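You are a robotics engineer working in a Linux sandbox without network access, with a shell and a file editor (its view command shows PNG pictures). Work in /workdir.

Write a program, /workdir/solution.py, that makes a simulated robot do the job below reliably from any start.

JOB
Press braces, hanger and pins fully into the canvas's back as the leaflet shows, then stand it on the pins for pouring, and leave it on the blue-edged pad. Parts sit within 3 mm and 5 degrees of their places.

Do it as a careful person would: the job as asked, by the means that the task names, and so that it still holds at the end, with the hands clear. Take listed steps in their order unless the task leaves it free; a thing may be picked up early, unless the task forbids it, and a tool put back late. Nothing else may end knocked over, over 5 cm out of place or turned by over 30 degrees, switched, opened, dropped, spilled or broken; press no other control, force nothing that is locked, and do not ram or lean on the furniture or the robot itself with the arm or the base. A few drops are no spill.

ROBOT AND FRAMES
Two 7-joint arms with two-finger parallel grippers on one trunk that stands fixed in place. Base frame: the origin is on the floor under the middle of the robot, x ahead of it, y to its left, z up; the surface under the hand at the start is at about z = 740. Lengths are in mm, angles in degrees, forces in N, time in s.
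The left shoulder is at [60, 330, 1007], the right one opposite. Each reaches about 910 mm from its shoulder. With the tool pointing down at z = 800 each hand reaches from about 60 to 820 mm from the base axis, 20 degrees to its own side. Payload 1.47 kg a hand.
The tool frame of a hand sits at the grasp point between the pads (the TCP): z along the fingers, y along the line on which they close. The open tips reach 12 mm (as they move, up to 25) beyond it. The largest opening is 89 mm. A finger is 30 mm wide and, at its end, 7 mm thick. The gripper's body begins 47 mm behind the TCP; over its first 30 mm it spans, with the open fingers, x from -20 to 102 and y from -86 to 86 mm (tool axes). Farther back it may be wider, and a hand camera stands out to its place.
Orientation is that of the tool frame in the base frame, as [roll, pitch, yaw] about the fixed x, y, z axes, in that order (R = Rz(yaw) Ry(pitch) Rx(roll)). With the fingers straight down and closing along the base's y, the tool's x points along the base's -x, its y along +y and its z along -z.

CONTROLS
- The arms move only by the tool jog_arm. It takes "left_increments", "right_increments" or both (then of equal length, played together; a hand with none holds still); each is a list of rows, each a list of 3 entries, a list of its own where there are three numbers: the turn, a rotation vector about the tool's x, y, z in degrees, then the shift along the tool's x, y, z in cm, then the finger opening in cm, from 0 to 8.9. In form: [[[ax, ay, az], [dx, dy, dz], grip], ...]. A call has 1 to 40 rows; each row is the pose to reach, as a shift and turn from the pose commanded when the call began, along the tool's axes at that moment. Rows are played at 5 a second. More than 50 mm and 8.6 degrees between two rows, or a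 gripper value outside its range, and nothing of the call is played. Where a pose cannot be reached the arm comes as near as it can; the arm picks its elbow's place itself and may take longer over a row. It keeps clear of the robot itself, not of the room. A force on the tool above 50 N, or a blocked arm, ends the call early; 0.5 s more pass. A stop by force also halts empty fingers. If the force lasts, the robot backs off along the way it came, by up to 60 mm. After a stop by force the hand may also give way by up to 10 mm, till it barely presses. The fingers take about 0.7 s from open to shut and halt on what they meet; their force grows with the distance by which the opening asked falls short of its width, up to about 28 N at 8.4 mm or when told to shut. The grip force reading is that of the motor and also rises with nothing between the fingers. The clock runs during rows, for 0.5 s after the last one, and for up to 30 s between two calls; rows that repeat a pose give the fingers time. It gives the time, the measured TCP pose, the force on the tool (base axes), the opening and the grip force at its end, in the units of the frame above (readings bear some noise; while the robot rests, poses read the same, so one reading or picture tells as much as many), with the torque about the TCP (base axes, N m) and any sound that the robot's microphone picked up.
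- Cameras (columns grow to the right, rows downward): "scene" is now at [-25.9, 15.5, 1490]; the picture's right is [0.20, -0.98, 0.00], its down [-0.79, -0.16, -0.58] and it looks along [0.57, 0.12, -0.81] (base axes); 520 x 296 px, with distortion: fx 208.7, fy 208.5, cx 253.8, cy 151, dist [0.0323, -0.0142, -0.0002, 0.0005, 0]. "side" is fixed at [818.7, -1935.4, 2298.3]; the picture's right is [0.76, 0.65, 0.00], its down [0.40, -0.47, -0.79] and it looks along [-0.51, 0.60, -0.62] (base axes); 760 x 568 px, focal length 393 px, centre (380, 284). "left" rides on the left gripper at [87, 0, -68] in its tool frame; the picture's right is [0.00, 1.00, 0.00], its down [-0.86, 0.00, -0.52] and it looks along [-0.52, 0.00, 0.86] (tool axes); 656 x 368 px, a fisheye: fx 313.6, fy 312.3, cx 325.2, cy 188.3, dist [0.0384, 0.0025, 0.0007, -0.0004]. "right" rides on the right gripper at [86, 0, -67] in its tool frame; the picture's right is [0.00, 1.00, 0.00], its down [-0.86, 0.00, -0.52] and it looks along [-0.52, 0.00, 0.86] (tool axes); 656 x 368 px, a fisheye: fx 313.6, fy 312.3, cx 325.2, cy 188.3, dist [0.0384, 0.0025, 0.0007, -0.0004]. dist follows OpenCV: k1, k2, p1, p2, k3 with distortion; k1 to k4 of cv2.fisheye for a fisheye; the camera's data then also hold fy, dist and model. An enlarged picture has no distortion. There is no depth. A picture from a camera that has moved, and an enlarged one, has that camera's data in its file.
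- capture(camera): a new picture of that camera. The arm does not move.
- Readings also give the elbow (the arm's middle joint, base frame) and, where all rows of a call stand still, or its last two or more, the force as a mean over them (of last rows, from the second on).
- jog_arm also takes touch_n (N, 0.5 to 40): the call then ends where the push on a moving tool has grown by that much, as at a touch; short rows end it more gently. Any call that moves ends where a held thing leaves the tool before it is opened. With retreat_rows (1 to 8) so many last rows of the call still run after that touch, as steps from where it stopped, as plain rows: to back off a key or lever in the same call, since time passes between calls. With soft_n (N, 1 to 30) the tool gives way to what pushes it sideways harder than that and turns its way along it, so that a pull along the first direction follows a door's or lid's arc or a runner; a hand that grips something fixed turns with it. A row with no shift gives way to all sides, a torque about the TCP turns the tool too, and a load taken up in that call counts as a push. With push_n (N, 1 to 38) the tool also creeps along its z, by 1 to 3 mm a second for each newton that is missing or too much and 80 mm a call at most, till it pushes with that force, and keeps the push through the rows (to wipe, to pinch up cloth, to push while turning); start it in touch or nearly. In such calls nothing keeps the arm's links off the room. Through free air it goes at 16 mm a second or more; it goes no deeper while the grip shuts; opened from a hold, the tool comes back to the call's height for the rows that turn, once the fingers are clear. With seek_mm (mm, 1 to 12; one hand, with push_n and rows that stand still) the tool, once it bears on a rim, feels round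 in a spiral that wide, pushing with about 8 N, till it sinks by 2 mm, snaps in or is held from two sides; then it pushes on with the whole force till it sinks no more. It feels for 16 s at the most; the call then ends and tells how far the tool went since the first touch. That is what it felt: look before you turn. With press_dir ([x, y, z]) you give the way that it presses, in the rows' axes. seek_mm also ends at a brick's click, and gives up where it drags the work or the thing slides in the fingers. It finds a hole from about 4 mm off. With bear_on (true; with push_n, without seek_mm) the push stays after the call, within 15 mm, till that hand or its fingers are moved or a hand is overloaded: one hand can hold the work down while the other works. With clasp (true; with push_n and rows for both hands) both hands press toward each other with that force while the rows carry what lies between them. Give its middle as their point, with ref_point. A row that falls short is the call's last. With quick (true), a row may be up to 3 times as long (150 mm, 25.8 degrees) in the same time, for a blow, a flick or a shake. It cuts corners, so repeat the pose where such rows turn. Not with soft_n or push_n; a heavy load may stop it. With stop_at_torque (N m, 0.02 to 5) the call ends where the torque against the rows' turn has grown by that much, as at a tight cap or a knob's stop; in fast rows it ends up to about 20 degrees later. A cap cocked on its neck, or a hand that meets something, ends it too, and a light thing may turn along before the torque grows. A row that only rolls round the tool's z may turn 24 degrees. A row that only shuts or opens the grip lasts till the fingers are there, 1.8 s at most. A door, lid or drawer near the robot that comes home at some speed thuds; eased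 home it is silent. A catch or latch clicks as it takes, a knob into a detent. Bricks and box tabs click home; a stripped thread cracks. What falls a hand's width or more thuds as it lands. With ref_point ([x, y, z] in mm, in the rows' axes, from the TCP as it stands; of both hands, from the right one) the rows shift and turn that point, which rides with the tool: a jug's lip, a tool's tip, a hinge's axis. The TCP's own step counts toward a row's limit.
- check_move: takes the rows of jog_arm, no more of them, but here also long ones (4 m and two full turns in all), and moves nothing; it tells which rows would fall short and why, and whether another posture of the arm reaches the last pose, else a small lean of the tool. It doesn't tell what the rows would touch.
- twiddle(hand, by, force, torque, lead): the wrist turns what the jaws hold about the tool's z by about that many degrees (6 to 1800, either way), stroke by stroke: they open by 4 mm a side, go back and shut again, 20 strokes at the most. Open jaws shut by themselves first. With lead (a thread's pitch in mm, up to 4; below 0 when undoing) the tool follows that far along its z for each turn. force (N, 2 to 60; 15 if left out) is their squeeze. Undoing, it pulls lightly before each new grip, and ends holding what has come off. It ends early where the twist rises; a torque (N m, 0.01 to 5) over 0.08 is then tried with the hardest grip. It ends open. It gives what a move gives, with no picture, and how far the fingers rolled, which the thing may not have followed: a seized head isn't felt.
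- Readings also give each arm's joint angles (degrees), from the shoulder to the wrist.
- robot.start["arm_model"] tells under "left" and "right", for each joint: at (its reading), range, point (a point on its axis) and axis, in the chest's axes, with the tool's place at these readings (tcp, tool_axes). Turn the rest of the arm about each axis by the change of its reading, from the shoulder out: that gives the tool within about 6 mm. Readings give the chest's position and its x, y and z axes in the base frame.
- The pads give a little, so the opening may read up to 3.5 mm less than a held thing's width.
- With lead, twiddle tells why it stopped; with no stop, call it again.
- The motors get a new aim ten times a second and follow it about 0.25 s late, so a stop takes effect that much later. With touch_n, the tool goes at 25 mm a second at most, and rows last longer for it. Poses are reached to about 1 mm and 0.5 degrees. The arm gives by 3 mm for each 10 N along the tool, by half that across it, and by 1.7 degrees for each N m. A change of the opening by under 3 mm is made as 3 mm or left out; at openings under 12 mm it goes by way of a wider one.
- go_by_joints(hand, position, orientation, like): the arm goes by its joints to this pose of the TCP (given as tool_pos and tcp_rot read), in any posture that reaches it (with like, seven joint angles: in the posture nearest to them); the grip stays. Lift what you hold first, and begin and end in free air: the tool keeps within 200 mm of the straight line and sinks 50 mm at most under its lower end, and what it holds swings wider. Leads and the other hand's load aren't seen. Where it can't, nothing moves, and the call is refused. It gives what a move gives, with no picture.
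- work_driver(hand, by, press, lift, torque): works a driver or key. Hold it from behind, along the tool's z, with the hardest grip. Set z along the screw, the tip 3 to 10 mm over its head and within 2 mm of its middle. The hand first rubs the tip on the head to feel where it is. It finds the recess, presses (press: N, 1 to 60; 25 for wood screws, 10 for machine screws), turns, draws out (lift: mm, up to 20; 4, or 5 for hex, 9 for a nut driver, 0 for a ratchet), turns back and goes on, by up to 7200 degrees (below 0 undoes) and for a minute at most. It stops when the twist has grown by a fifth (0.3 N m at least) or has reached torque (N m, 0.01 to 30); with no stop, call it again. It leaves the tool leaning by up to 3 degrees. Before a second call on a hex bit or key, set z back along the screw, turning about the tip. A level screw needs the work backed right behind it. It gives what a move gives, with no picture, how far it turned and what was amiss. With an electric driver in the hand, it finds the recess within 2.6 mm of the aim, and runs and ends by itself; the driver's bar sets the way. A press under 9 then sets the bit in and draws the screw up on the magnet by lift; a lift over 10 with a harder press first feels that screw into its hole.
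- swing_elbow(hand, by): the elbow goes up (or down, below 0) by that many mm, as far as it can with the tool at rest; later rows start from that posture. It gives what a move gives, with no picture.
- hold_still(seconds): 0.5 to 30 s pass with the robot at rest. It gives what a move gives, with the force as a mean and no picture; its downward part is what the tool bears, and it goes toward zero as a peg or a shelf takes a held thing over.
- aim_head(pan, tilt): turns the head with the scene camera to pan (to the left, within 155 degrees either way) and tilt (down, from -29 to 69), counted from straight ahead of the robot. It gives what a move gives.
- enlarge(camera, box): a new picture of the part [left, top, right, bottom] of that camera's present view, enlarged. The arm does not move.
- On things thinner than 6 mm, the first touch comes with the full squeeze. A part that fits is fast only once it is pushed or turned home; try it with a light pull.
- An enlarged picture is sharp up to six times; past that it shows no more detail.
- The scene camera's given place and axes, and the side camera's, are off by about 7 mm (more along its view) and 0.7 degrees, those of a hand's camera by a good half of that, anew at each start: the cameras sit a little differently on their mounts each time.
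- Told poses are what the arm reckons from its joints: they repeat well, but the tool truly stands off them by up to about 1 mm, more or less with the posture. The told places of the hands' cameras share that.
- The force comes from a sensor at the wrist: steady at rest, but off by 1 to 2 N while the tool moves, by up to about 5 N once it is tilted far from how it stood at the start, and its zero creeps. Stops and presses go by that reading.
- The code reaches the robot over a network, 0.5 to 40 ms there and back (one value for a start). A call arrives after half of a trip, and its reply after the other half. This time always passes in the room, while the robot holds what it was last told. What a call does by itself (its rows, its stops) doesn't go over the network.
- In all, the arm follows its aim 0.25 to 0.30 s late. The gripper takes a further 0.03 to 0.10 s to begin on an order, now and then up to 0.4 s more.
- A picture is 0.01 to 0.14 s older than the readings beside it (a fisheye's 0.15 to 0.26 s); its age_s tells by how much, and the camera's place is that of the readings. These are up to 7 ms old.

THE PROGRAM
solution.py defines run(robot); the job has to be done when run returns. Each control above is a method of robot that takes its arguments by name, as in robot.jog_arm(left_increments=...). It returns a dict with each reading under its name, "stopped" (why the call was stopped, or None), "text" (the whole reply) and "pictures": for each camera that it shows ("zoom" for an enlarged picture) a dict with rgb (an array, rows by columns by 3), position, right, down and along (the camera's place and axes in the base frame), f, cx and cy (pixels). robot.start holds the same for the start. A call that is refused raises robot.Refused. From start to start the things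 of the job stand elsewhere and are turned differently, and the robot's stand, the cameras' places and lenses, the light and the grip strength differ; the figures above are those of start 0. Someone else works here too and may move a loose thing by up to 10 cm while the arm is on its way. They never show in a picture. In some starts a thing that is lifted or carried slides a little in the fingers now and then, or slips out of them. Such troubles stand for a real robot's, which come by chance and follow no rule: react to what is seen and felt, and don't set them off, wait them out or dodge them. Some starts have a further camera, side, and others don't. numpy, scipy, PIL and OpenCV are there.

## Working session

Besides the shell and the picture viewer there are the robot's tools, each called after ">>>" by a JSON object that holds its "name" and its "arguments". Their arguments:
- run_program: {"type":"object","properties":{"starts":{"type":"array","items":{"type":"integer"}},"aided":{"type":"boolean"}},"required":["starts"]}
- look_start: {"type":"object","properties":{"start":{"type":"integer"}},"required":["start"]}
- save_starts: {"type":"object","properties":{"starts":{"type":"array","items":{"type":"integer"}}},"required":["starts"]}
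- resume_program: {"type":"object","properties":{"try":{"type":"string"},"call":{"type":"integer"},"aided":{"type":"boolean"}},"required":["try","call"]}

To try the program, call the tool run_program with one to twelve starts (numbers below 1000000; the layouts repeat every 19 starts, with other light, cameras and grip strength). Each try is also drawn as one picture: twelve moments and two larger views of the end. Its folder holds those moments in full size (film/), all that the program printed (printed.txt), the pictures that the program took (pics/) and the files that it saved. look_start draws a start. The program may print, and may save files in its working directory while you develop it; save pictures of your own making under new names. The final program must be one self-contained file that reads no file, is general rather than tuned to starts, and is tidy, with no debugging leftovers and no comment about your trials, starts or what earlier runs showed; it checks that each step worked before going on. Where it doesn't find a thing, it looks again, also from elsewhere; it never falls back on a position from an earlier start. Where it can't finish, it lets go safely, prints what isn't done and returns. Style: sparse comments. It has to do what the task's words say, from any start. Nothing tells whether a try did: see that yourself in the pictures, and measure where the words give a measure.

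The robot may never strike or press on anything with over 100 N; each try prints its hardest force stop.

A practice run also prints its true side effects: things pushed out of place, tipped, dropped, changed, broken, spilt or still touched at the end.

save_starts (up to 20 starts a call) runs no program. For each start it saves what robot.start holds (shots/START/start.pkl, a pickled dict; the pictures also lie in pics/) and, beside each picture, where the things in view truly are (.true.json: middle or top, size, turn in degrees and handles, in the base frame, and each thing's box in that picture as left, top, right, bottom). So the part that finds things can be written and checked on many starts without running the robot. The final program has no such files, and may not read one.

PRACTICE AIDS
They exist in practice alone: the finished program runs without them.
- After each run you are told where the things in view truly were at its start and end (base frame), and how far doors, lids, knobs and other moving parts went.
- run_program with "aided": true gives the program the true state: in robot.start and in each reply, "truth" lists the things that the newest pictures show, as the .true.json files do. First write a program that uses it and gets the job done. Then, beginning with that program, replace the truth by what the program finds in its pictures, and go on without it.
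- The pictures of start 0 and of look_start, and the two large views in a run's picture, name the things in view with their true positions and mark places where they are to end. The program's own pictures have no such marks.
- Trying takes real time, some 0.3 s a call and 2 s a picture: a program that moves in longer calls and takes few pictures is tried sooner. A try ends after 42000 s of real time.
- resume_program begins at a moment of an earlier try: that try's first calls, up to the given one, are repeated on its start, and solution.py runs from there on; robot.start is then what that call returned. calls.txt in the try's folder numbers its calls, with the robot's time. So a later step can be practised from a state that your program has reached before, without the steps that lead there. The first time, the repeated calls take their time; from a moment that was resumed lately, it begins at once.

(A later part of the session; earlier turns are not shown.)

View /workdir/runs/002_start0/film.png

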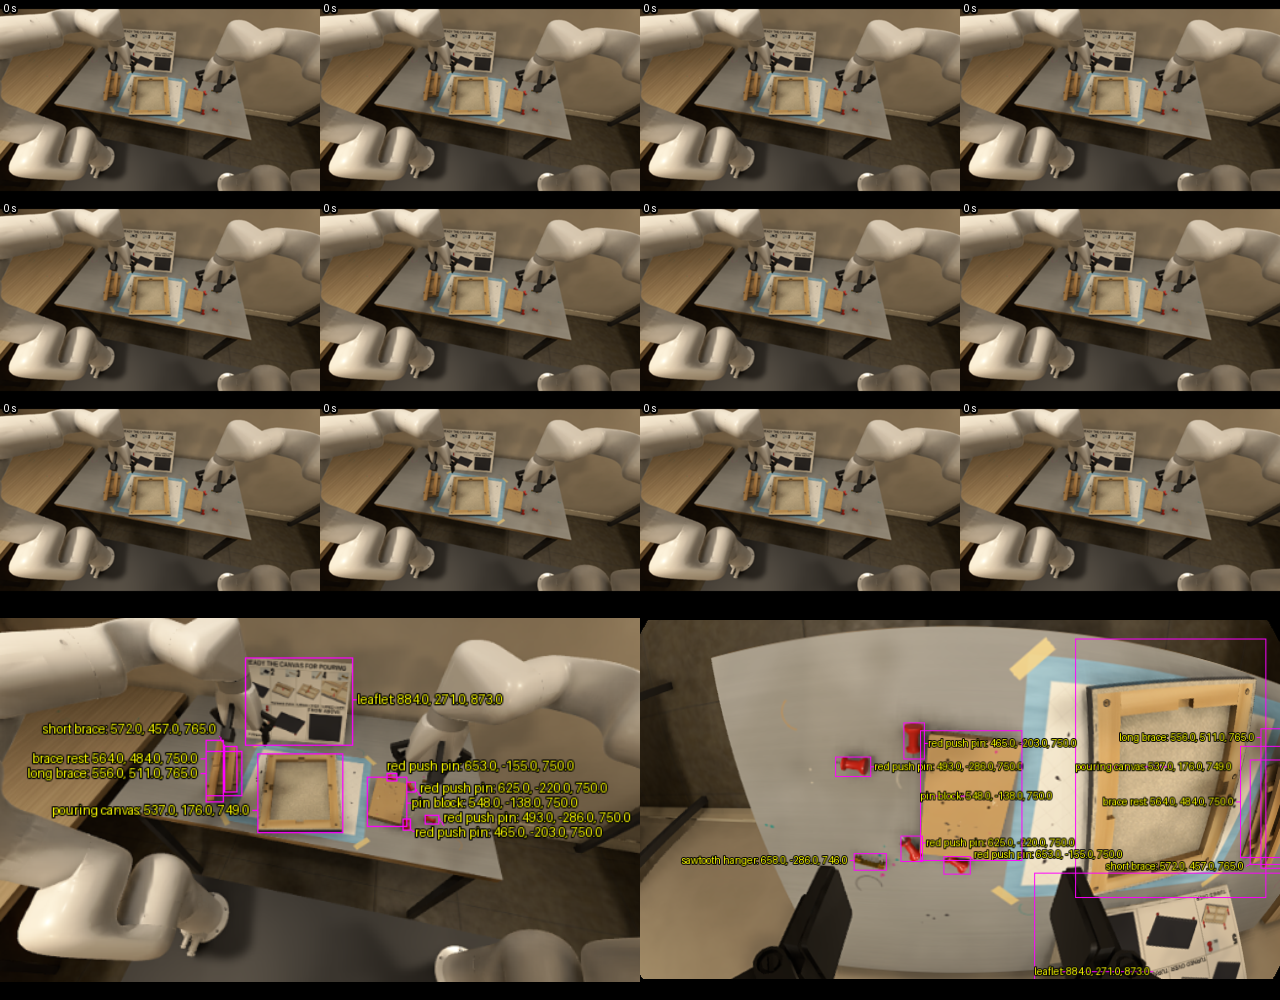

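View /workdir/runs/002_start0/pics/001_zoom.png

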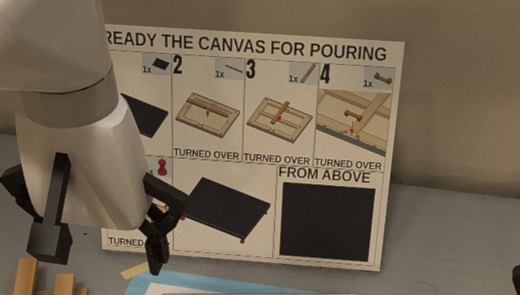

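View /workdir/runs/002_start0/pics/003_zoom.png

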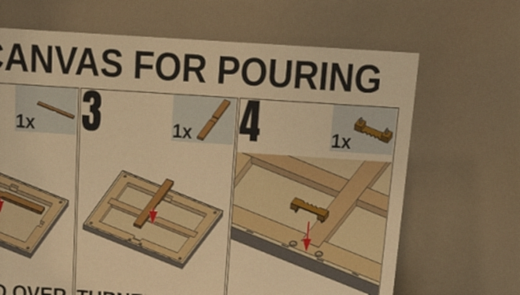

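View /workdir/runs/002_start0/pics/007_zoom.png

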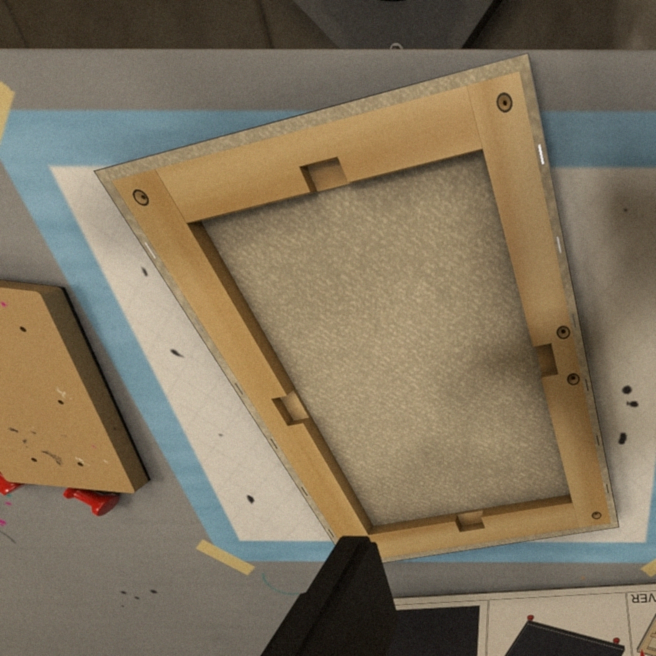

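```bash
cd /workdir; mkdir -p dev; cat > dev/survey.py <<'EOF'
import pickle, json, numpy as np, cv2
ims=[]
for i in range(19):
    s=pickle.load(open(f'shots/{i}/start.pkl','rb'))
    print('==',i, s['left_tool_pos'], s['left_tcp_rot'], s['right_tool_pos'], s['right_tcp_rot'], s['head pan, tilt'] if 'head pan, tilt' in s else None, list(s['pictures']))
    seen={}
    for c in ('scene','left','right','side'):
        try: t=json.load(open(f'shots/{i}/pics/000_{c}.true.json'))
        except: continue
        for th in t['things']:
            seen[(th['name'],tuple(th.get('centre',th.get('top'))))]=th
    for k,th in seen.items():
        print('   ',k, th['yaw'], th.get('tilt'), th['size'])
print(s.keys())
EOF
python3 dev/survey.py
```

```text
== 0 [476.2, 299.7, 1018.4] [-179.9, 0.0, -179.9] [437.0, -153.3, 1022.4] [180.0, 0.0, 180.0] [11.6, 54.2] ['scene', 'right', 'left', 'side']
    ('blue-edged pad', (555.0, 170.0, 740.0)) -90.0 None [480.0, 390.0]
    ('pouring canvas', (537.0, 176.0, 749.0)) 12.0 0 [356.0, 279.0, 18.0]
    ('long brace', (556.0, 511.0, 765.0)) 17.0 0 [307.0, 25.0, 10.0]
    ('short brace', (572.0, 457.0, 765.0)) -73.0 0 [25.0, 230.0, 10.0]
    ('sawtooth hanger', (658.0, -286.0, 746.0)) 73.0 90 [49.0, 12.0, 16.0]
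    ('red push pin', (465.0, -203.0, 750.0)) -89.0 85 [23.0, 23.0, 43.0]
    ('red push pin', (653.0, -155.0, 750.0)) -53.0 86 [23.0, 23.0, 43.0]
    ('red push pin', (625.0, -220.0, 750.0)) -75.0 86 [23.0, 23.0, 43.0]
    ('red push pin', (493.0, -286.0, 750.0)) -97.0 86 [23.0, 23.0, 43.0]
    ('pin block', (548.0, -138.0, 750.0)) -97.0 0 [110.0, 180.0, 20.0]
    ('brace rest', (564.0, 484.0, 750.0)) -73.0 0 [110.0, 220.0, 20.0]
    ('leaflet', (884.0, 271.0, 873.0)) -85.0 0 [420.0, 193.0, 265.0]
== 1 [376.3, 269.1, 1079.7] [180.0, -0.1, -179.9] [611.8, -216.3, 980.0] [179.9, 0.1, -180.0] [9.5, 55.5] ['scene', 'right', 'left', 'side']
    ('blue-edged pad', (505.0, 120.0, 740.0)) -90.0 None [480.0, 390.0]
    ('pouring canvas', (490.0, 149.0, 749.0)) 69.0 0 [356.0, 279.0, 18.0]
    ('long brace', (554.0, 501.0, 765.0)) -19.0 0 [307.0, 25.0, 10.0]
    ('short brace', (536.0, 448.0, 765.0)) -109.0 0 [25.0, 230.0, 10.0]
    ('sawtooth hanger', (444.0, -145.0, 746.0)) -94.0 90 [49.0, 12.0, 16.0]
    ('red push pin', (328.0, -235.0, 750.0)) -178.0 86 [23.0, 23.0, 43.0]
    ('red push pin', (375.0, -187.0, 750.0)) -22.0 86 [23.0, 23.0, 43.0]
    ('red push pin', (712.0, -161.0, 750.0)) -145.0 86 [23.0, 23.0, 43.0]
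    ('red push pin', (511.0, -283.0, 750.0)) -94.0 86 [23.0, 23.0, 43.0]
    ('pin block', (606.0, -149.0, 750.0)) -97.0 0 [110.0, 180.0, 20.0]
    ('brace rest', (545.0, 475.0, 750.0)) -109.0 0 [110.0, 220.0, 20.0]
    ('leaflet', (821.0, 145.0, 873.0)) -90.0 0 [420.0, 193.0, 265.0]
== 2 [446.2, 123.1, 988.1] [180.0, 0.0, -180.0] [386.3, -255.8, 1080.1] [-180.0, 0.1, 180.0] [-2.9, 56.7] ['scene', 'right', 'left', 'side']
    ('blue-edged pad', (505.0, 20.0, 740.0)) -90.0 None [480.0, 390.0]
    ('pouring canvas', (497.0, 17.0, 749.0)) -6.0 0 [356.0, 279.0, 18.0]
    ('long brace', (413.0, 376.0, 765.0)) 1.0 0 [307.0, 25.0, 10.0]
    ('short brace', (414.0, 320.0, 765.0)) -89.0 0 [25.0, 230.0, 10.0]
    ('sawtooth hanger', (634.0, -292.0, 746.0)) -119.0 90 [49.0, 12.0, 16.0]
    ('red push pin', (591.0, -378.0, 750.0)) -71.0 86 [23.0, 23.0, 43.0]
    ('red push pin', (337.0, -270.0, 750.0)) -157.0 86 [23.0, 23.0, 43.0]
    ('red push pin', (535.0, -386.0, 750.0)) -62.0 86 [23.0, 23.0, 43.0]
    ('red push pin', (441.0, -428.0, 750.0)) -139.0 86 [23.0, 23.0, 43.0]
    ('brace rest', (414.0, 348.0, 750.0)) -89.0 0 [110.0, 220.0, 20.0]
    ('pin block', (480.0, -295.0, 750.0)) -90.0 0 [110.0, 180.0, 20.0]
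    ('leaflet', (832.0, 23.0, 873.0)) -88.0 0 [420.0, 193.0, 265.0]
== 3 [387.4, 56.5, 1058.1] [-179.9, 0.1, -180.0] [386.0, -254.8, 1080.0] [-179.9, 0.1, -180.0] [-11.6, 53.1] ['scene', 'right', 'left', 'side']
    ('blue-edged pad', (655.0, -30.0, 740.0)) -90.0 None [480.0, 390.0]
    ('pouring canvas', (664.0, -20.0, 749.0)) -45.0 0 [356.0, 279.0, 18.0]
    ('long brace', (694.0, 327.0, 765.0)) -2.0 0 [307.0, 25.0, 10.0]
    ('short brace', (691.0, 271.0, 765.0)) -92.0 0 [25.0, 230.0, 10.0]
    ('sawtooth hanger', (534.0, -286.0, 746.0)) 54.0 90 [49.0, 12.0, 16.0]
    ('red push pin', (676.0, -459.0, 750.0)) -143.0 86 [23.0, 23.0, 43.0]
    ('red push pin', (758.0, -295.0, 750.0)) -60.0 86 [23.0, 23.0, 43.0]
    ('red push pin', (498.0, -340.0, 750.0)) -139.0 86 [23.0, 23.0, 43.0]
    ('red push pin', (525.0, -455.0, 750.0)) -153.0 86 [23.0, 23.0, 43.0]
    ('pin block', (630.0, -345.0, 750.0)) -90.0 0 [110.0, 180.0, 20.0]
== 4 [414.6, 205.4, 1064.1] [-180.0, 0.0, 179.9] [442.7, -135.3, 1003.9] [-180.0, 0.0, 179.9] [6.9, 51.5] ['scene', 'right', 'left', 'side']
    ('blue-edged pad', (655.0, 120.0, 740.0)) -90.0 None [480.0, 390.0]
    ('pouring canvas', (647.0, 158.0, 749.0)) -95.0 0 [356.0, 279.0, 18.0]
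    ('long brace', (595.0, 469.0, 765.0)) 4.0 0 [307.0, 25.0, 10.0]
    ('short brace', (599.0, 413.0, 765.0)) -86.0 0 [25.0, 230.0, 10.0]
    ('sawtooth hanger', (487.0, -200.0, 746.0)) -164.0 90 [49.0, 12.0, 16.0]
    ('red push pin', (715.0, -93.0, 757.0)) 80.0 107 [23.0, 23.0, 43.0]
    ('red push pin', (597.0, -309.0, 750.0)) -35.0 86 [23.0, 23.0, 43.0]
    ('red push pin', (791.0, -179.0, 750.0)) -103.0 86 [23.0, 23.0, 43.0]
    ('red push pin', (507.0, -294.0, 750.0)) -161.0 86 [23.0, 23.0, 43.0]
    ('pin block', (625.0, -159.0, 750.0)) -90.0 0 [110.0, 180.0, 20.0]
    ('brace rest', (597.0, 441.0, 750.0)) -86.0 0 [110.0, 220.0, 20.0]
== 5 [456.8, 301.2, 994.8] [180.0, 0.0, -179.9] [434.5, -159.0, 1039.1] [180.0, 0.0, -180.0] [10.1, 51.1] ['scene', 'right', 'left', 'side']
    ('blue-edged pad', (655.0, 170.0, 740.0)) -90.0 None [480.0, 390.0]
    ('pouring canvas', (699.0, 174.0, 749.0)) -90.0 0 [356.0, 279.0, 18.0]
    ('long brace', (648.0, 516.0, 765.0)) 15.0 0 [307.0, 25.0, 10.0]
    ('short brace', (663.0, 462.0, 765.0)) -75.0 0 [25.0, 230.0, 10.0]
    ('sawtooth hanger', (738.0, -289.0, 746.0)) -80.0 90 [49.0, 12.0, 16.0]
    ('red push pin', (548.0, -229.0, 750.0)) 141.0 86 [23.0, 23.0, 43.0]
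    ('red push pin', (758.0, -79.0, 750.0)) 31.0 86 [23.0, 23.0, 43.0]
    ('red push pin', (580.0, -221.0, 750.0)) -123.0 86 [23.0, 23.0, 43.0]
    ('red push pin', (621.0, -255.0, 750.0)) -33.0 86 [23.0, 23.0, 43.0]
    ('pin block', (630.0, -145.0, 750.0)) -90.0 0 [110.0, 180.0, 20.0]
    ('brace rest', (656.0, 489.0, 750.0)) -75.0 0 [110.0, 220.0, 20.0]
== 6 [490.9, 210.3, 999.8] [-179.9, 0.1, -180.0] [568.1, -284.4, 979.8] [-180.0, 0.1, 180.0] [15.0, 47.0] ['scene', 'right', 'left', 'side']
    ('blue-edged pad', (705.0, 70.0, 740.0)) -90.0 None [480.0, 390.0]
    ('pouring canvas', (665.0, 78.0, 749.0)) 93.0 0 [356.0, 279.0, 18.0]
    ('long brace', (656.0, 422.0, 765.0)) -2.0 0 [307.0, 25.0, 10.0]
    ('short brace', (654.0, 366.0, 765.0)) -92.0 0 [25.0, 230.0, 10.0]
    ('sawtooth hanger', (810.0, -212.0, 746.0)) 138.0 90 [49.0, 12.0, 16.0]
    ('red push pin', (527.0, -307.0, 750.0)) -163.0 86 [23.0, 23.0, 43.0]
    ('red push pin', (650.0, -161.0, 750.0)) 79.0 85 [23.0, 23.0, 43.0]
    ('red push pin', (593.0, -332.0, 750.0)) -85.0 86 [23.0, 23.0, 43.0]
    ('red push pin', (572.0, -243.0, 750.0)) -151.0 86 [23.0, 23.0, 43.0]
    ('pin block', (677.0, -234.0, 750.0)) -93.0 0 [110.0, 180.0, 20.0]
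    ('brace rest', (655.0, 394.0, 750.0)) -92.0 0 [110.0, 220.0, 20.0]
== 7 [447.9, 115.4, 1001.6] [-180.0, 0.0, -180.0] [386.1, -255.8, 1080.5] [180.0, 0.2, 180.0] [-7.2, 49.9] ['scene', 'right', 'left', 'side']
    ('blue-edged pad', (655.0, -30.0, 740.0)) -90.0 None [480.0, 390.0]
    ('pouring canvas', (677.0, 31.0, 749.0)) 179.0 0 [356.0, 279.0, 18.0]
    ('long brace', (633.0, 290.0, 765.0)) 3.0 0 [307.0, 25.0, 10.0]
    ('short brace', (636.0, 234.0, 765.0)) -87.0 0 [25.0, 230.0, 10.0]
    ('sawtooth hanger', (683.0, -508.0, 746.0)) -43.0 90 [49.0, 12.0, 16.0]
    ('red push pin', (521.0, -414.0, 750.0)) -178.0 86 [23.0, 23.0, 43.0]
    ('red push pin', (648.0, -354.0, 750.0)) -170.0 86 [23.0, 23.0, 43.0]
    ('red push pin', (767.0, -302.0, 750.0)) -118.0 86 [23.0, 23.0, 43.0]
    ('red push pin', (659.0, -390.0, 750.0)) -51.0 86 [23.0, 23.0, 43.0]
    ('brace rest', (634.0, 262.0, 750.0)) -87.0 0 [110.0, 220.0, 20.0]
    ('pin block', (548.0, -329.0, 750.0)) -90.0 0 [110.0, 180.0, 20.0]
== 8 [440.3, 292.3, 1031.1] [180.0, 0.0, 180.0] [502.6, -80.6, 1073.7] [179.9, 0.0, -179.9] [10.4, 52.7] ['scene', 'right', 'left', 'side']
    ('blue-edged pad', (605.0, 170.0, 740.0)) -90.0 None [480.0, 390.0]
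    ('pouring canvas', (604.0, 154.0, 749.0)) 105.0 0 [356.0, 279.0, 18.0]
    ('long brace', (558.0, 543.0, 765.0)) -22.0 0 [307.0, 25.0, 10.0]
    ('short brace', (537.0, 491.0, 765.0)) -112.0 0 [25.0, 230.0, 10.0]
    ('sawtooth hanger', (629.0, -116.0, 746.0)) -38.0 90 [49.0, 12.0, 16.0]
    ('red push pin', (719.0, -131.0, 750.0)) 77.0 86 [23.0, 23.0, 43.0]
    ('red push pin', (592.0, -199.0, 757.0)) -3.0 107 [23.0, 23.0, 43.0]
    ('red push pin', (475.0, -239.0, 750.0)) -113.0 86 [23.0, 23.0, 43.0]
    ('red push pin', (418.0, -257.0, 750.0)) -177.0 86 [23.0, 23.0, 43.0]
    ('pin block', (490.0, -148.0, 750.0)) -91.0 0 [110.0, 180.0, 20.0]
    ('brace rest', (548.0, 517.0, 750.0)) -112.0 0 [110.0, 220.0, 20.0]
== 9 [430.9, 168.4, 1012.4] [180.0, 0.0, -180.0] [378.6, -266.0, 1080.4] [179.7, 0.0, -179.9] [-6.2, 56.2] ['scene', 'right', 'left', 'side']
    ('blue-edged pad', (505.0, 20.0, 740.0)) -90.0 None [480.0, 390.0]
    ('pouring canvas', (497.0, 46.0, 749.0)) 97.0 0 [356.0, 279.0, 18.0]
    ('long brace', (550.0, 371.0, 765.0)) -13.0 0 [307.0, 25.0, 10.0]
    ('short brace', (538.0, 316.0, 765.0)) -103.0 0 [25.0, 230.0, 10.0]
    ('sawtooth hanger', (340.0, -419.0, 746.0)) -1.0 90 [49.0, 12.0, 16.0]
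    ('red push pin', (590.0, -350.0, 750.0)) -176.0 86 [23.0, 23.0, 43.0]
    ('red push pin', (628.0, -291.0, 750.0)) -139.0 86 [23.0, 23.0, 43.0]
    ('red push pin', (369.0, -319.0, 750.0)) 178.0 85 [23.0, 23.0, 43.0]
    ('red push pin', (421.0, -427.0, 750.0)) -91.0 86 [23.0, 23.0, 43.0]
    ('brace rest', (544.0, 344.0, 750.0)) -103.0 0 [110.0, 220.0, 20.0]
    ('pin block', (480.0, -295.0, 750.0)) -90.0 0 [110.0, 180.0, 20.0]
    ('leaflet', (792.0, 77.0, 873.0)) -90.0 0 [420.0, 193.0, 265.0]
== 10 [450.9, 103.8, 1030.2] [180.0, 0.0, -180.0] [540.9, -307.1, 983.6] [-180.0, 0.1, 180.0] [-3.7, 47.8] ['scene', 'right', 'left', 'side']
    ('blue-edged pad', (705.0, -30.0, 740.0)) -90.0 None [480.0, 390.0]
    ('pouring canvas', (692.0, 13.0, 749.0)) -93.0 0 [356.0, 279.0, 18.0]
    ('long brace', (643.0, 341.0, 765.0)) -8.0 0 [307.0, 25.0, 10.0]
    ('short brace', (635.0, 286.0, 765.0)) -98.0 0 [25.0, 230.0, 10.0]
    ('sawtooth hanger', (559.0, -430.0, 746.0)) -57.0 90 [49.0, 12.0, 16.0]
    ('red push pin', (821.0, -363.0, 750.0)) -32.0 86 [23.0, 23.0, 43.0]
    ('red push pin', (655.0, -488.0, 750.0)) -24.0 86 [23.0, 23.0, 43.0]
    ('red push pin', (779.0, -418.0, 750.0)) -5.0 86 [23.0, 23.0, 43.0]
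    ('red push pin', (549.0, -325.0, 750.0)) -151.0 86 [23.0, 23.0, 43.0]
    ('pin block', (692.0, -334.0, 750.0)) -99.0 0 [110.0, 180.0, 20.0]
    ('brace rest', (639.0, 313.0, 750.0)) -98.0 0 [110.0, 220.0, 20.0]
== 11 [412.9, 210.5, 1053.6] [180.0, 0.0, -179.8] [425.4, -181.4, 1017.2] [-180.0, -0.1, -179.9] [10.5, 56.1] ['scene', 'right', 'left', 'side']
    ('blue-edged pad', (505.0, 120.0, 740.0)) -90.0 None [480.0, 390.0]
    ('pouring canvas', (539.0, 105.0, 749.0)) 176.0 0 [356.0, 279.0, 18.0]
    ('long brace', (571.0, 474.0, 765.0)) 3.0 0 [307.0, 25.0, 10.0]
    ('short brace', (574.0, 418.0, 765.0)) -87.0 0 [25.0, 230.0, 10.0]
    ('sawtooth hanger', (338.0, -288.0, 746.0)) 26.0 90 [49.0, 12.0, 16.0]
    ('red push pin', (402.0, -287.0, 750.0)) -93.0 86 [23.0, 23.0, 43.0]
    ('red push pin', (517.0, -167.0, 770.0)) 50.0 0 [23.0, 23.0, 43.0]
    ('red push pin', (544.0, -270.0, 750.0)) -118.0 86 [23.0, 23.0, 43.0]
    ('red push pin', (523.0, -286.0, 750.0)) -56.0 86 [23.0, 23.0, 43.0]
    ('pin block', (480.0, -195.0, 750.0)) -90.0 0 [110.0, 180.0, 20.0]
    ('brace rest', (572.0, 446.0, 750.0)) -87.0 0 [110.0, 220.0, 20.0]
== 12 [440.2, 143.2, 1001.2] [-180.0, 0.0, -180.0] [581.1, -263.4, 974.2] [-179.9, 0.0, -180.0] [-1.8, 53.0] ['scene', 'right', 'left', 'side']
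    ('blue-edged pad', (605.0, 20.0, 740.0)) -90.0 None [480.0, 390.0]
    ('pouring canvas', (641.0, 31.0, 749.0)) -105.0 0 [356.0, 279.0, 18.0]
    ('long brace', (692.0, 359.0, 765.0)) -1.0 0 [307.0, 25.0, 10.0]
    ('short brace', (692.0, 303.0, 765.0)) -91.0 0 [25.0, 230.0, 10.0]
    ('sawtooth hanger', (467.0, -253.0, 746.0)) 110.0 90 [49.0, 12.0, 16.0]
    ('red push pin', (466.0, -315.0, 750.0)) -177.0 86 [23.0, 23.0, 43.0]
    ('red push pin', (653.0, -430.0, 750.0)) -87.0 86 [23.0, 23.0, 43.0]
    ('red push pin', (421.0, -385.0, 750.0)) -173.0 86 [23.0, 23.0, 43.0]
    ('red push pin', (534.0, -401.0, 756.0)) -98.0 105 [23.0, 23.0, 43.0]
    ('pin block', (569.0, -338.0, 750.0)) -104.0 0 [110.0, 180.0, 20.0]
    ('brace rest', (692.0, 331.0, 750.0)) -91.0 0 [110.0, 220.0, 20.0]
== 13 [379.3, 265.7, 1060.3] [179.9, 0.0, -180.0] [492.8, -184.7, 976.2] [-180.0, 0.0, 179.9] [15.2, 54.4] ['scene', 'right', 'left', 'side']
    ('blue-edged pad', (605.0, 120.0, 740.0)) -90.0 None [480.0, 390.0]
    ('pouring canvas', (594.0, 154.0, 749.0)) -91.0 0 [356.0, 279.0, 18.0]
    ('long brace', (581.0, 501.0, 765.0)) 5.0 0 [307.0, 25.0, 10.0]
    ('short brace', (586.0, 445.0, 765.0)) -85.0 0 [25.0, 230.0, 10.0]
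    ('sawtooth hanger', (712.0, -190.0, 746.0)) 86.0 90 [49.0, 12.0, 16.0]
    ('red push pin', (441.0, -162.0, 750.0)) -126.0 86 [23.0, 23.0, 43.0]
    ('red push pin', (623.0, -98.0, 750.0)) -73.0 86 [23.0, 23.0, 43.0]
    ('red push pin', (437.0, -195.0, 750.0)) -162.0 86 [23.0, 23.0, 43.0]
    ('red push pin', (605.0, -224.0, 770.0)) 170.0 0 [23.0, 23.0, 43.0]
    ('pin block', (590.0, -169.0, 750.0)) -85.0 0 [110.0, 180.0, 20.0]
    ('brace rest', (583.0, 473.0, 750.0)) -85.0 0 [110.0, 220.0, 20.0]
    ('leaflet', (885.0, -18.0, 873.0)) -81.0 0 [420.0, 193.0, 265.0]
== 14 [458.2, 273.2, 990.9] [-180.0, 0.0, 179.9] [435.1, -157.4, 1057.2] [180.0, 0.1, -180.0] [9.6, 55.3] ['scene', 'right', 'left', 'side']
    ('blue-edged pad', (505.0, 120.0, 740.0)) -90.0 None [480.0, 390.0]
    ('pouring canvas', (521.0, 140.0, 749.0)) 16.0 0 [356.0, 279.0, 18.0]
    ('long brace', (472.0, 482.0, 765.0)) 4.0 0 [307.0, 25.0, 10.0]
    ('short brace', (476.0, 426.0, 765.0)) -86.0 0 [25.0, 230.0, 10.0]
    ('sawtooth hanger', (321.0, -138.0, 746.0)) 1.0 90 [49.0, 12.0, 16.0]
    ('red push pin', (652.0, -170.0, 750.0)) -13.0 86 [23.0, 23.0, 43.0]
    ('red push pin', (337.0, -216.0, 750.0)) -136.0 86 [23.0, 23.0, 43.0]
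    ('red push pin', (579.0, -168.0, 770.0)) 122.0 4 [23.0, 23.0, 43.0]
    ('red push pin', (567.0, -296.0, 757.0)) -81.0 105 [23.0, 23.0, 43.0]
    ('brace rest', (474.0, 454.0, 750.0)) -86.0 0 [110.0, 220.0, 20.0]
    ('pin block', (518.0, -211.0, 750.0)) -104.0 0 [110.0, 180.0, 20.0]
    ('leaflet', (852.0, 123.0, 873.0)) -91.0 0 [420.0, 193.0, 265.0]
== 15 [459.4, 58.5, 972.2] [179.9, 0.1, -179.9] [433.3, -311.9, 1028.7] [-180.0, 0.0, -179.9] [-6.8, 54.4] ['scene', 'right', 'left', 'side']
    ('blue-edged pad', (555.0, -30.0, 740.0)) -90.0 None [480.0, 390.0]
    ('pouring canvas', (565.0, 9.0, 749.0)) -85.0 0 [356.0, 279.0, 18.0]
    ('long brace', (620.0, 323.0, 765.0)) 5.0 0 [307.0, 25.0, 10.0]
    ('short brace', (625.0, 267.0, 765.0)) -85.0 0 [25.0, 230.0, 10.0]
    ('sawtooth hanger', (575.0, -391.0, 746.0)) 91.0 90 [49.0, 12.0, 16.0]
    ('red push pin', (471.0, -458.0, 750.0)) -96.0 86 [23.0, 23.0, 43.0]
    ('red push pin', (675.0, -317.0, 750.0)) -169.0 86 [23.0, 23.0, 43.0]
    ('red push pin', (361.0, -226.0, 750.0)) 111.0 86 [23.0, 23.0, 43.0]
    ('red push pin', (407.0, -432.0, 750.0)) -156.0 86 [23.0, 23.0, 43.0]
    ('pin block', (445.0, -299.0, 750.0)) -91.0 0 [110.0, 180.0, 20.0]
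    ('brace rest', (623.0, 295.0, 750.0)) -85.0 0 [110.0, 220.0, 20.0]
== 16 [433.0, 163.7, 1064.2] [-180.0, 0.0, -179.9] [405.6, -221.7, 1058.1] [-179.7, 0.1, -179.9] [4.4, 52.9] ['scene', 'right', 'left', 'side']
    ('blue-edged pad', (555.0, 20.0, 740.0)) -90.0 None [480.0, 390.0]
    ('pouring canvas', (582.0, 75.0, 749.0)) -94.0 0 [356.0, 279.0, 18.0]
    ('long brace', (496.0, 398.0, 765.0)) 12.0 0 [307.0, 25.0, 10.0]
    ('short brace', (507.0, 343.0, 765.0)) -78.0 0 [25.0, 230.0, 10.0]
    ('sawtooth hanger', (776.0, -264.0, 746.0)) -3.0 90 [49.0, 12.0, 16.0]
    ('red push pin', (557.0, -363.0, 750.0)) 109.0 86 [23.0, 23.0, 43.0]
    ('red push pin', (438.0, -310.0, 770.0)) -1.0 4 [23.0, 23.0, 43.0]
    ('red push pin', (401.0, -302.0, 750.0)) 73.0 86 [23.0, 23.0, 43.0]
    ('red push pin', (651.0, -244.0, 750.0)) 150.0 86 [23.0, 23.0, 43.0]
    ('pin block', (530.0, -295.0, 750.0)) -90.0 0 [110.0, 180.0, 20.0]
    ('brace rest', (501.0, 370.0, 750.0)) -78.0 0 [110.0, 220.0, 20.0]
== 17 [428.1, 175.4, 1053.6] [179.9, -0.1, 180.0] [437.4, -150.7, 1043.2] [-180.0, -0.1, -180.0] [4.1, 52.6] ['scene', 'right', 'left', 'side']
    ('blue-edged pad', (605.0, 120.0, 740.0)) -90.0 None [480.0, 390.0]
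    ('pouring canvas', (618.0, 134.0, 749.0)) -171.0 0 [356.0, 279.0, 18.0]
    ('long brace', (601.0, 486.0, 765.0)) -18.0 0 [307.0, 25.0, 10.0]
    ('short brace', (583.0, 433.0, 765.0)) -108.0 0 [25.0, 230.0, 10.0]
    ('sawtooth hanger', (785.0, -250.0, 746.0)) 113.0 90 [49.0, 12.0, 16.0]
    ('red push pin', (450.0, -319.0, 750.0)) 172.0 86 [23.0, 23.0, 43.0]
    ('red push pin', (440.0, -219.0, 750.0)) 146.0 86 [23.0, 23.0, 43.0]
    ('red push pin', (588.0, -281.0, 750.0)) -84.0 86 [23.0, 23.0, 43.0]
    ('red push pin', (417.0, -143.0, 750.0)) -109.0 86 [23.0, 23.0, 43.0]
    ('pin block', (580.0, -195.0, 750.0)) -90.0 0 [110.0, 180.0, 20.0]
== 18 [442.4, 133.9, 990.4] [-179.9, 0.0, -179.9] [409.1, -307.4, 1066.5] [-180.0, 0.0, -179.9] [2.9, 54.9] ['scene', 'right', 'left', 'side']
    ('blue-edged pad', (505.0, 20.0, 740.0)) -90.0 None [480.0, 390.0]
    ('pouring canvas', (526.0, -2.0, 749.0)) 14.0 0 [356.0, 279.0, 18.0]
    ('long brace', (490.0, 399.0, 765.0)) -22.0 0 [307.0, 25.0, 10.0]
    ('short brace', (468.0, 347.0, 765.0)) -112.0 0 [25.0, 230.0, 10.0]
    ('sawtooth hanger', (666.0, -235.0, 746.0)) -43.0 90 [49.0, 12.0, 16.0]
    ('red push pin', (361.0, -269.0, 750.0)) 109.0 86 [23.0, 23.0, 43.0]
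    ('red push pin', (534.0, -381.0, 750.0)) -92.0 86 [23.0, 23.0, 43.0]
    ('red push pin', (504.0, -430.0, 750.0)) -35.0 86 [23.0, 23.0, 43.0]
    ('red push pin', (366.0, -322.0, 750.0)) 85.0 86 [23.0, 23.0, 43.0]
    ('pin block', (480.0, -295.0, 750.0)) -90.0 0 [110.0, 180.0, 20.0]
    ('brace rest', (479.0, 373.0, 750.0)) -112.0 0 [110.0, 220.0, 20.0]
    ('leaflet', (848.0, 7.0, 873.0)) -89.0 0 [420.0, 193.0, 265.0]
dict_keys(['stopped', 'text', 'clock', 'left_tool_pos', 'left_tcp_rot', 'left_force', 'left_torque', 'left_finger_gap', 'left_gripper_force', 'left_joint angles', 'left_elbow', 'right_tool_pos', 'right_tcp_rot', 'right_force', 'right_torque', 'right_finger_gap', 'right_gripper_force', 'right_joint angles', 'right_elbow', 'chest position', 'chest axes', 'head pan, tilt', 'pictures', 'arm_model'])
```

```bash
cd /workdir; cat > dev/mont.py <<'EOF'
import pickle, numpy as np, cv2
def sheet(cam, idx, name, cols, scale=1):
    ims=[]
    for i in idx:
        s=pickle.load(open(f'shots/{i}/start.pkl','rb'))
        im=s['pictures'][cam]['rgb'][:,:,::-1].copy()
        im=cv2.resize(im,None,fx=scale,fy=scale,interpolation=cv2.INTER_CUBIC)
        cv2.putText(im,str(i),(5,20),0,0.7,(0,255,255),2)
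        ims.append(im)
    while len(ims)%cols: ims.append(np.zeros_like(ims[0]))
    cv2.imwrite(name,np.vstack([np.hstack(ims[k:k+cols]) for k in range(0,len(ims),cols)]))
sheet('scene',range(0,12),'dev/scene_a.png',3)
sheet('scene',range(12,19),'dev/scene_b.png',3)
sheet('right',range(0,10),'dev/right_a.png',2)
sheet('right',range(10,19),'dev/right_b.png',2)
sheet('left',range(0,10),'dev/left_a.png',2)
sheet('left',range(10,19),'dev/left_b.png',2)
EOF
python3 dev/mont.py
```

```text
(no output)
```

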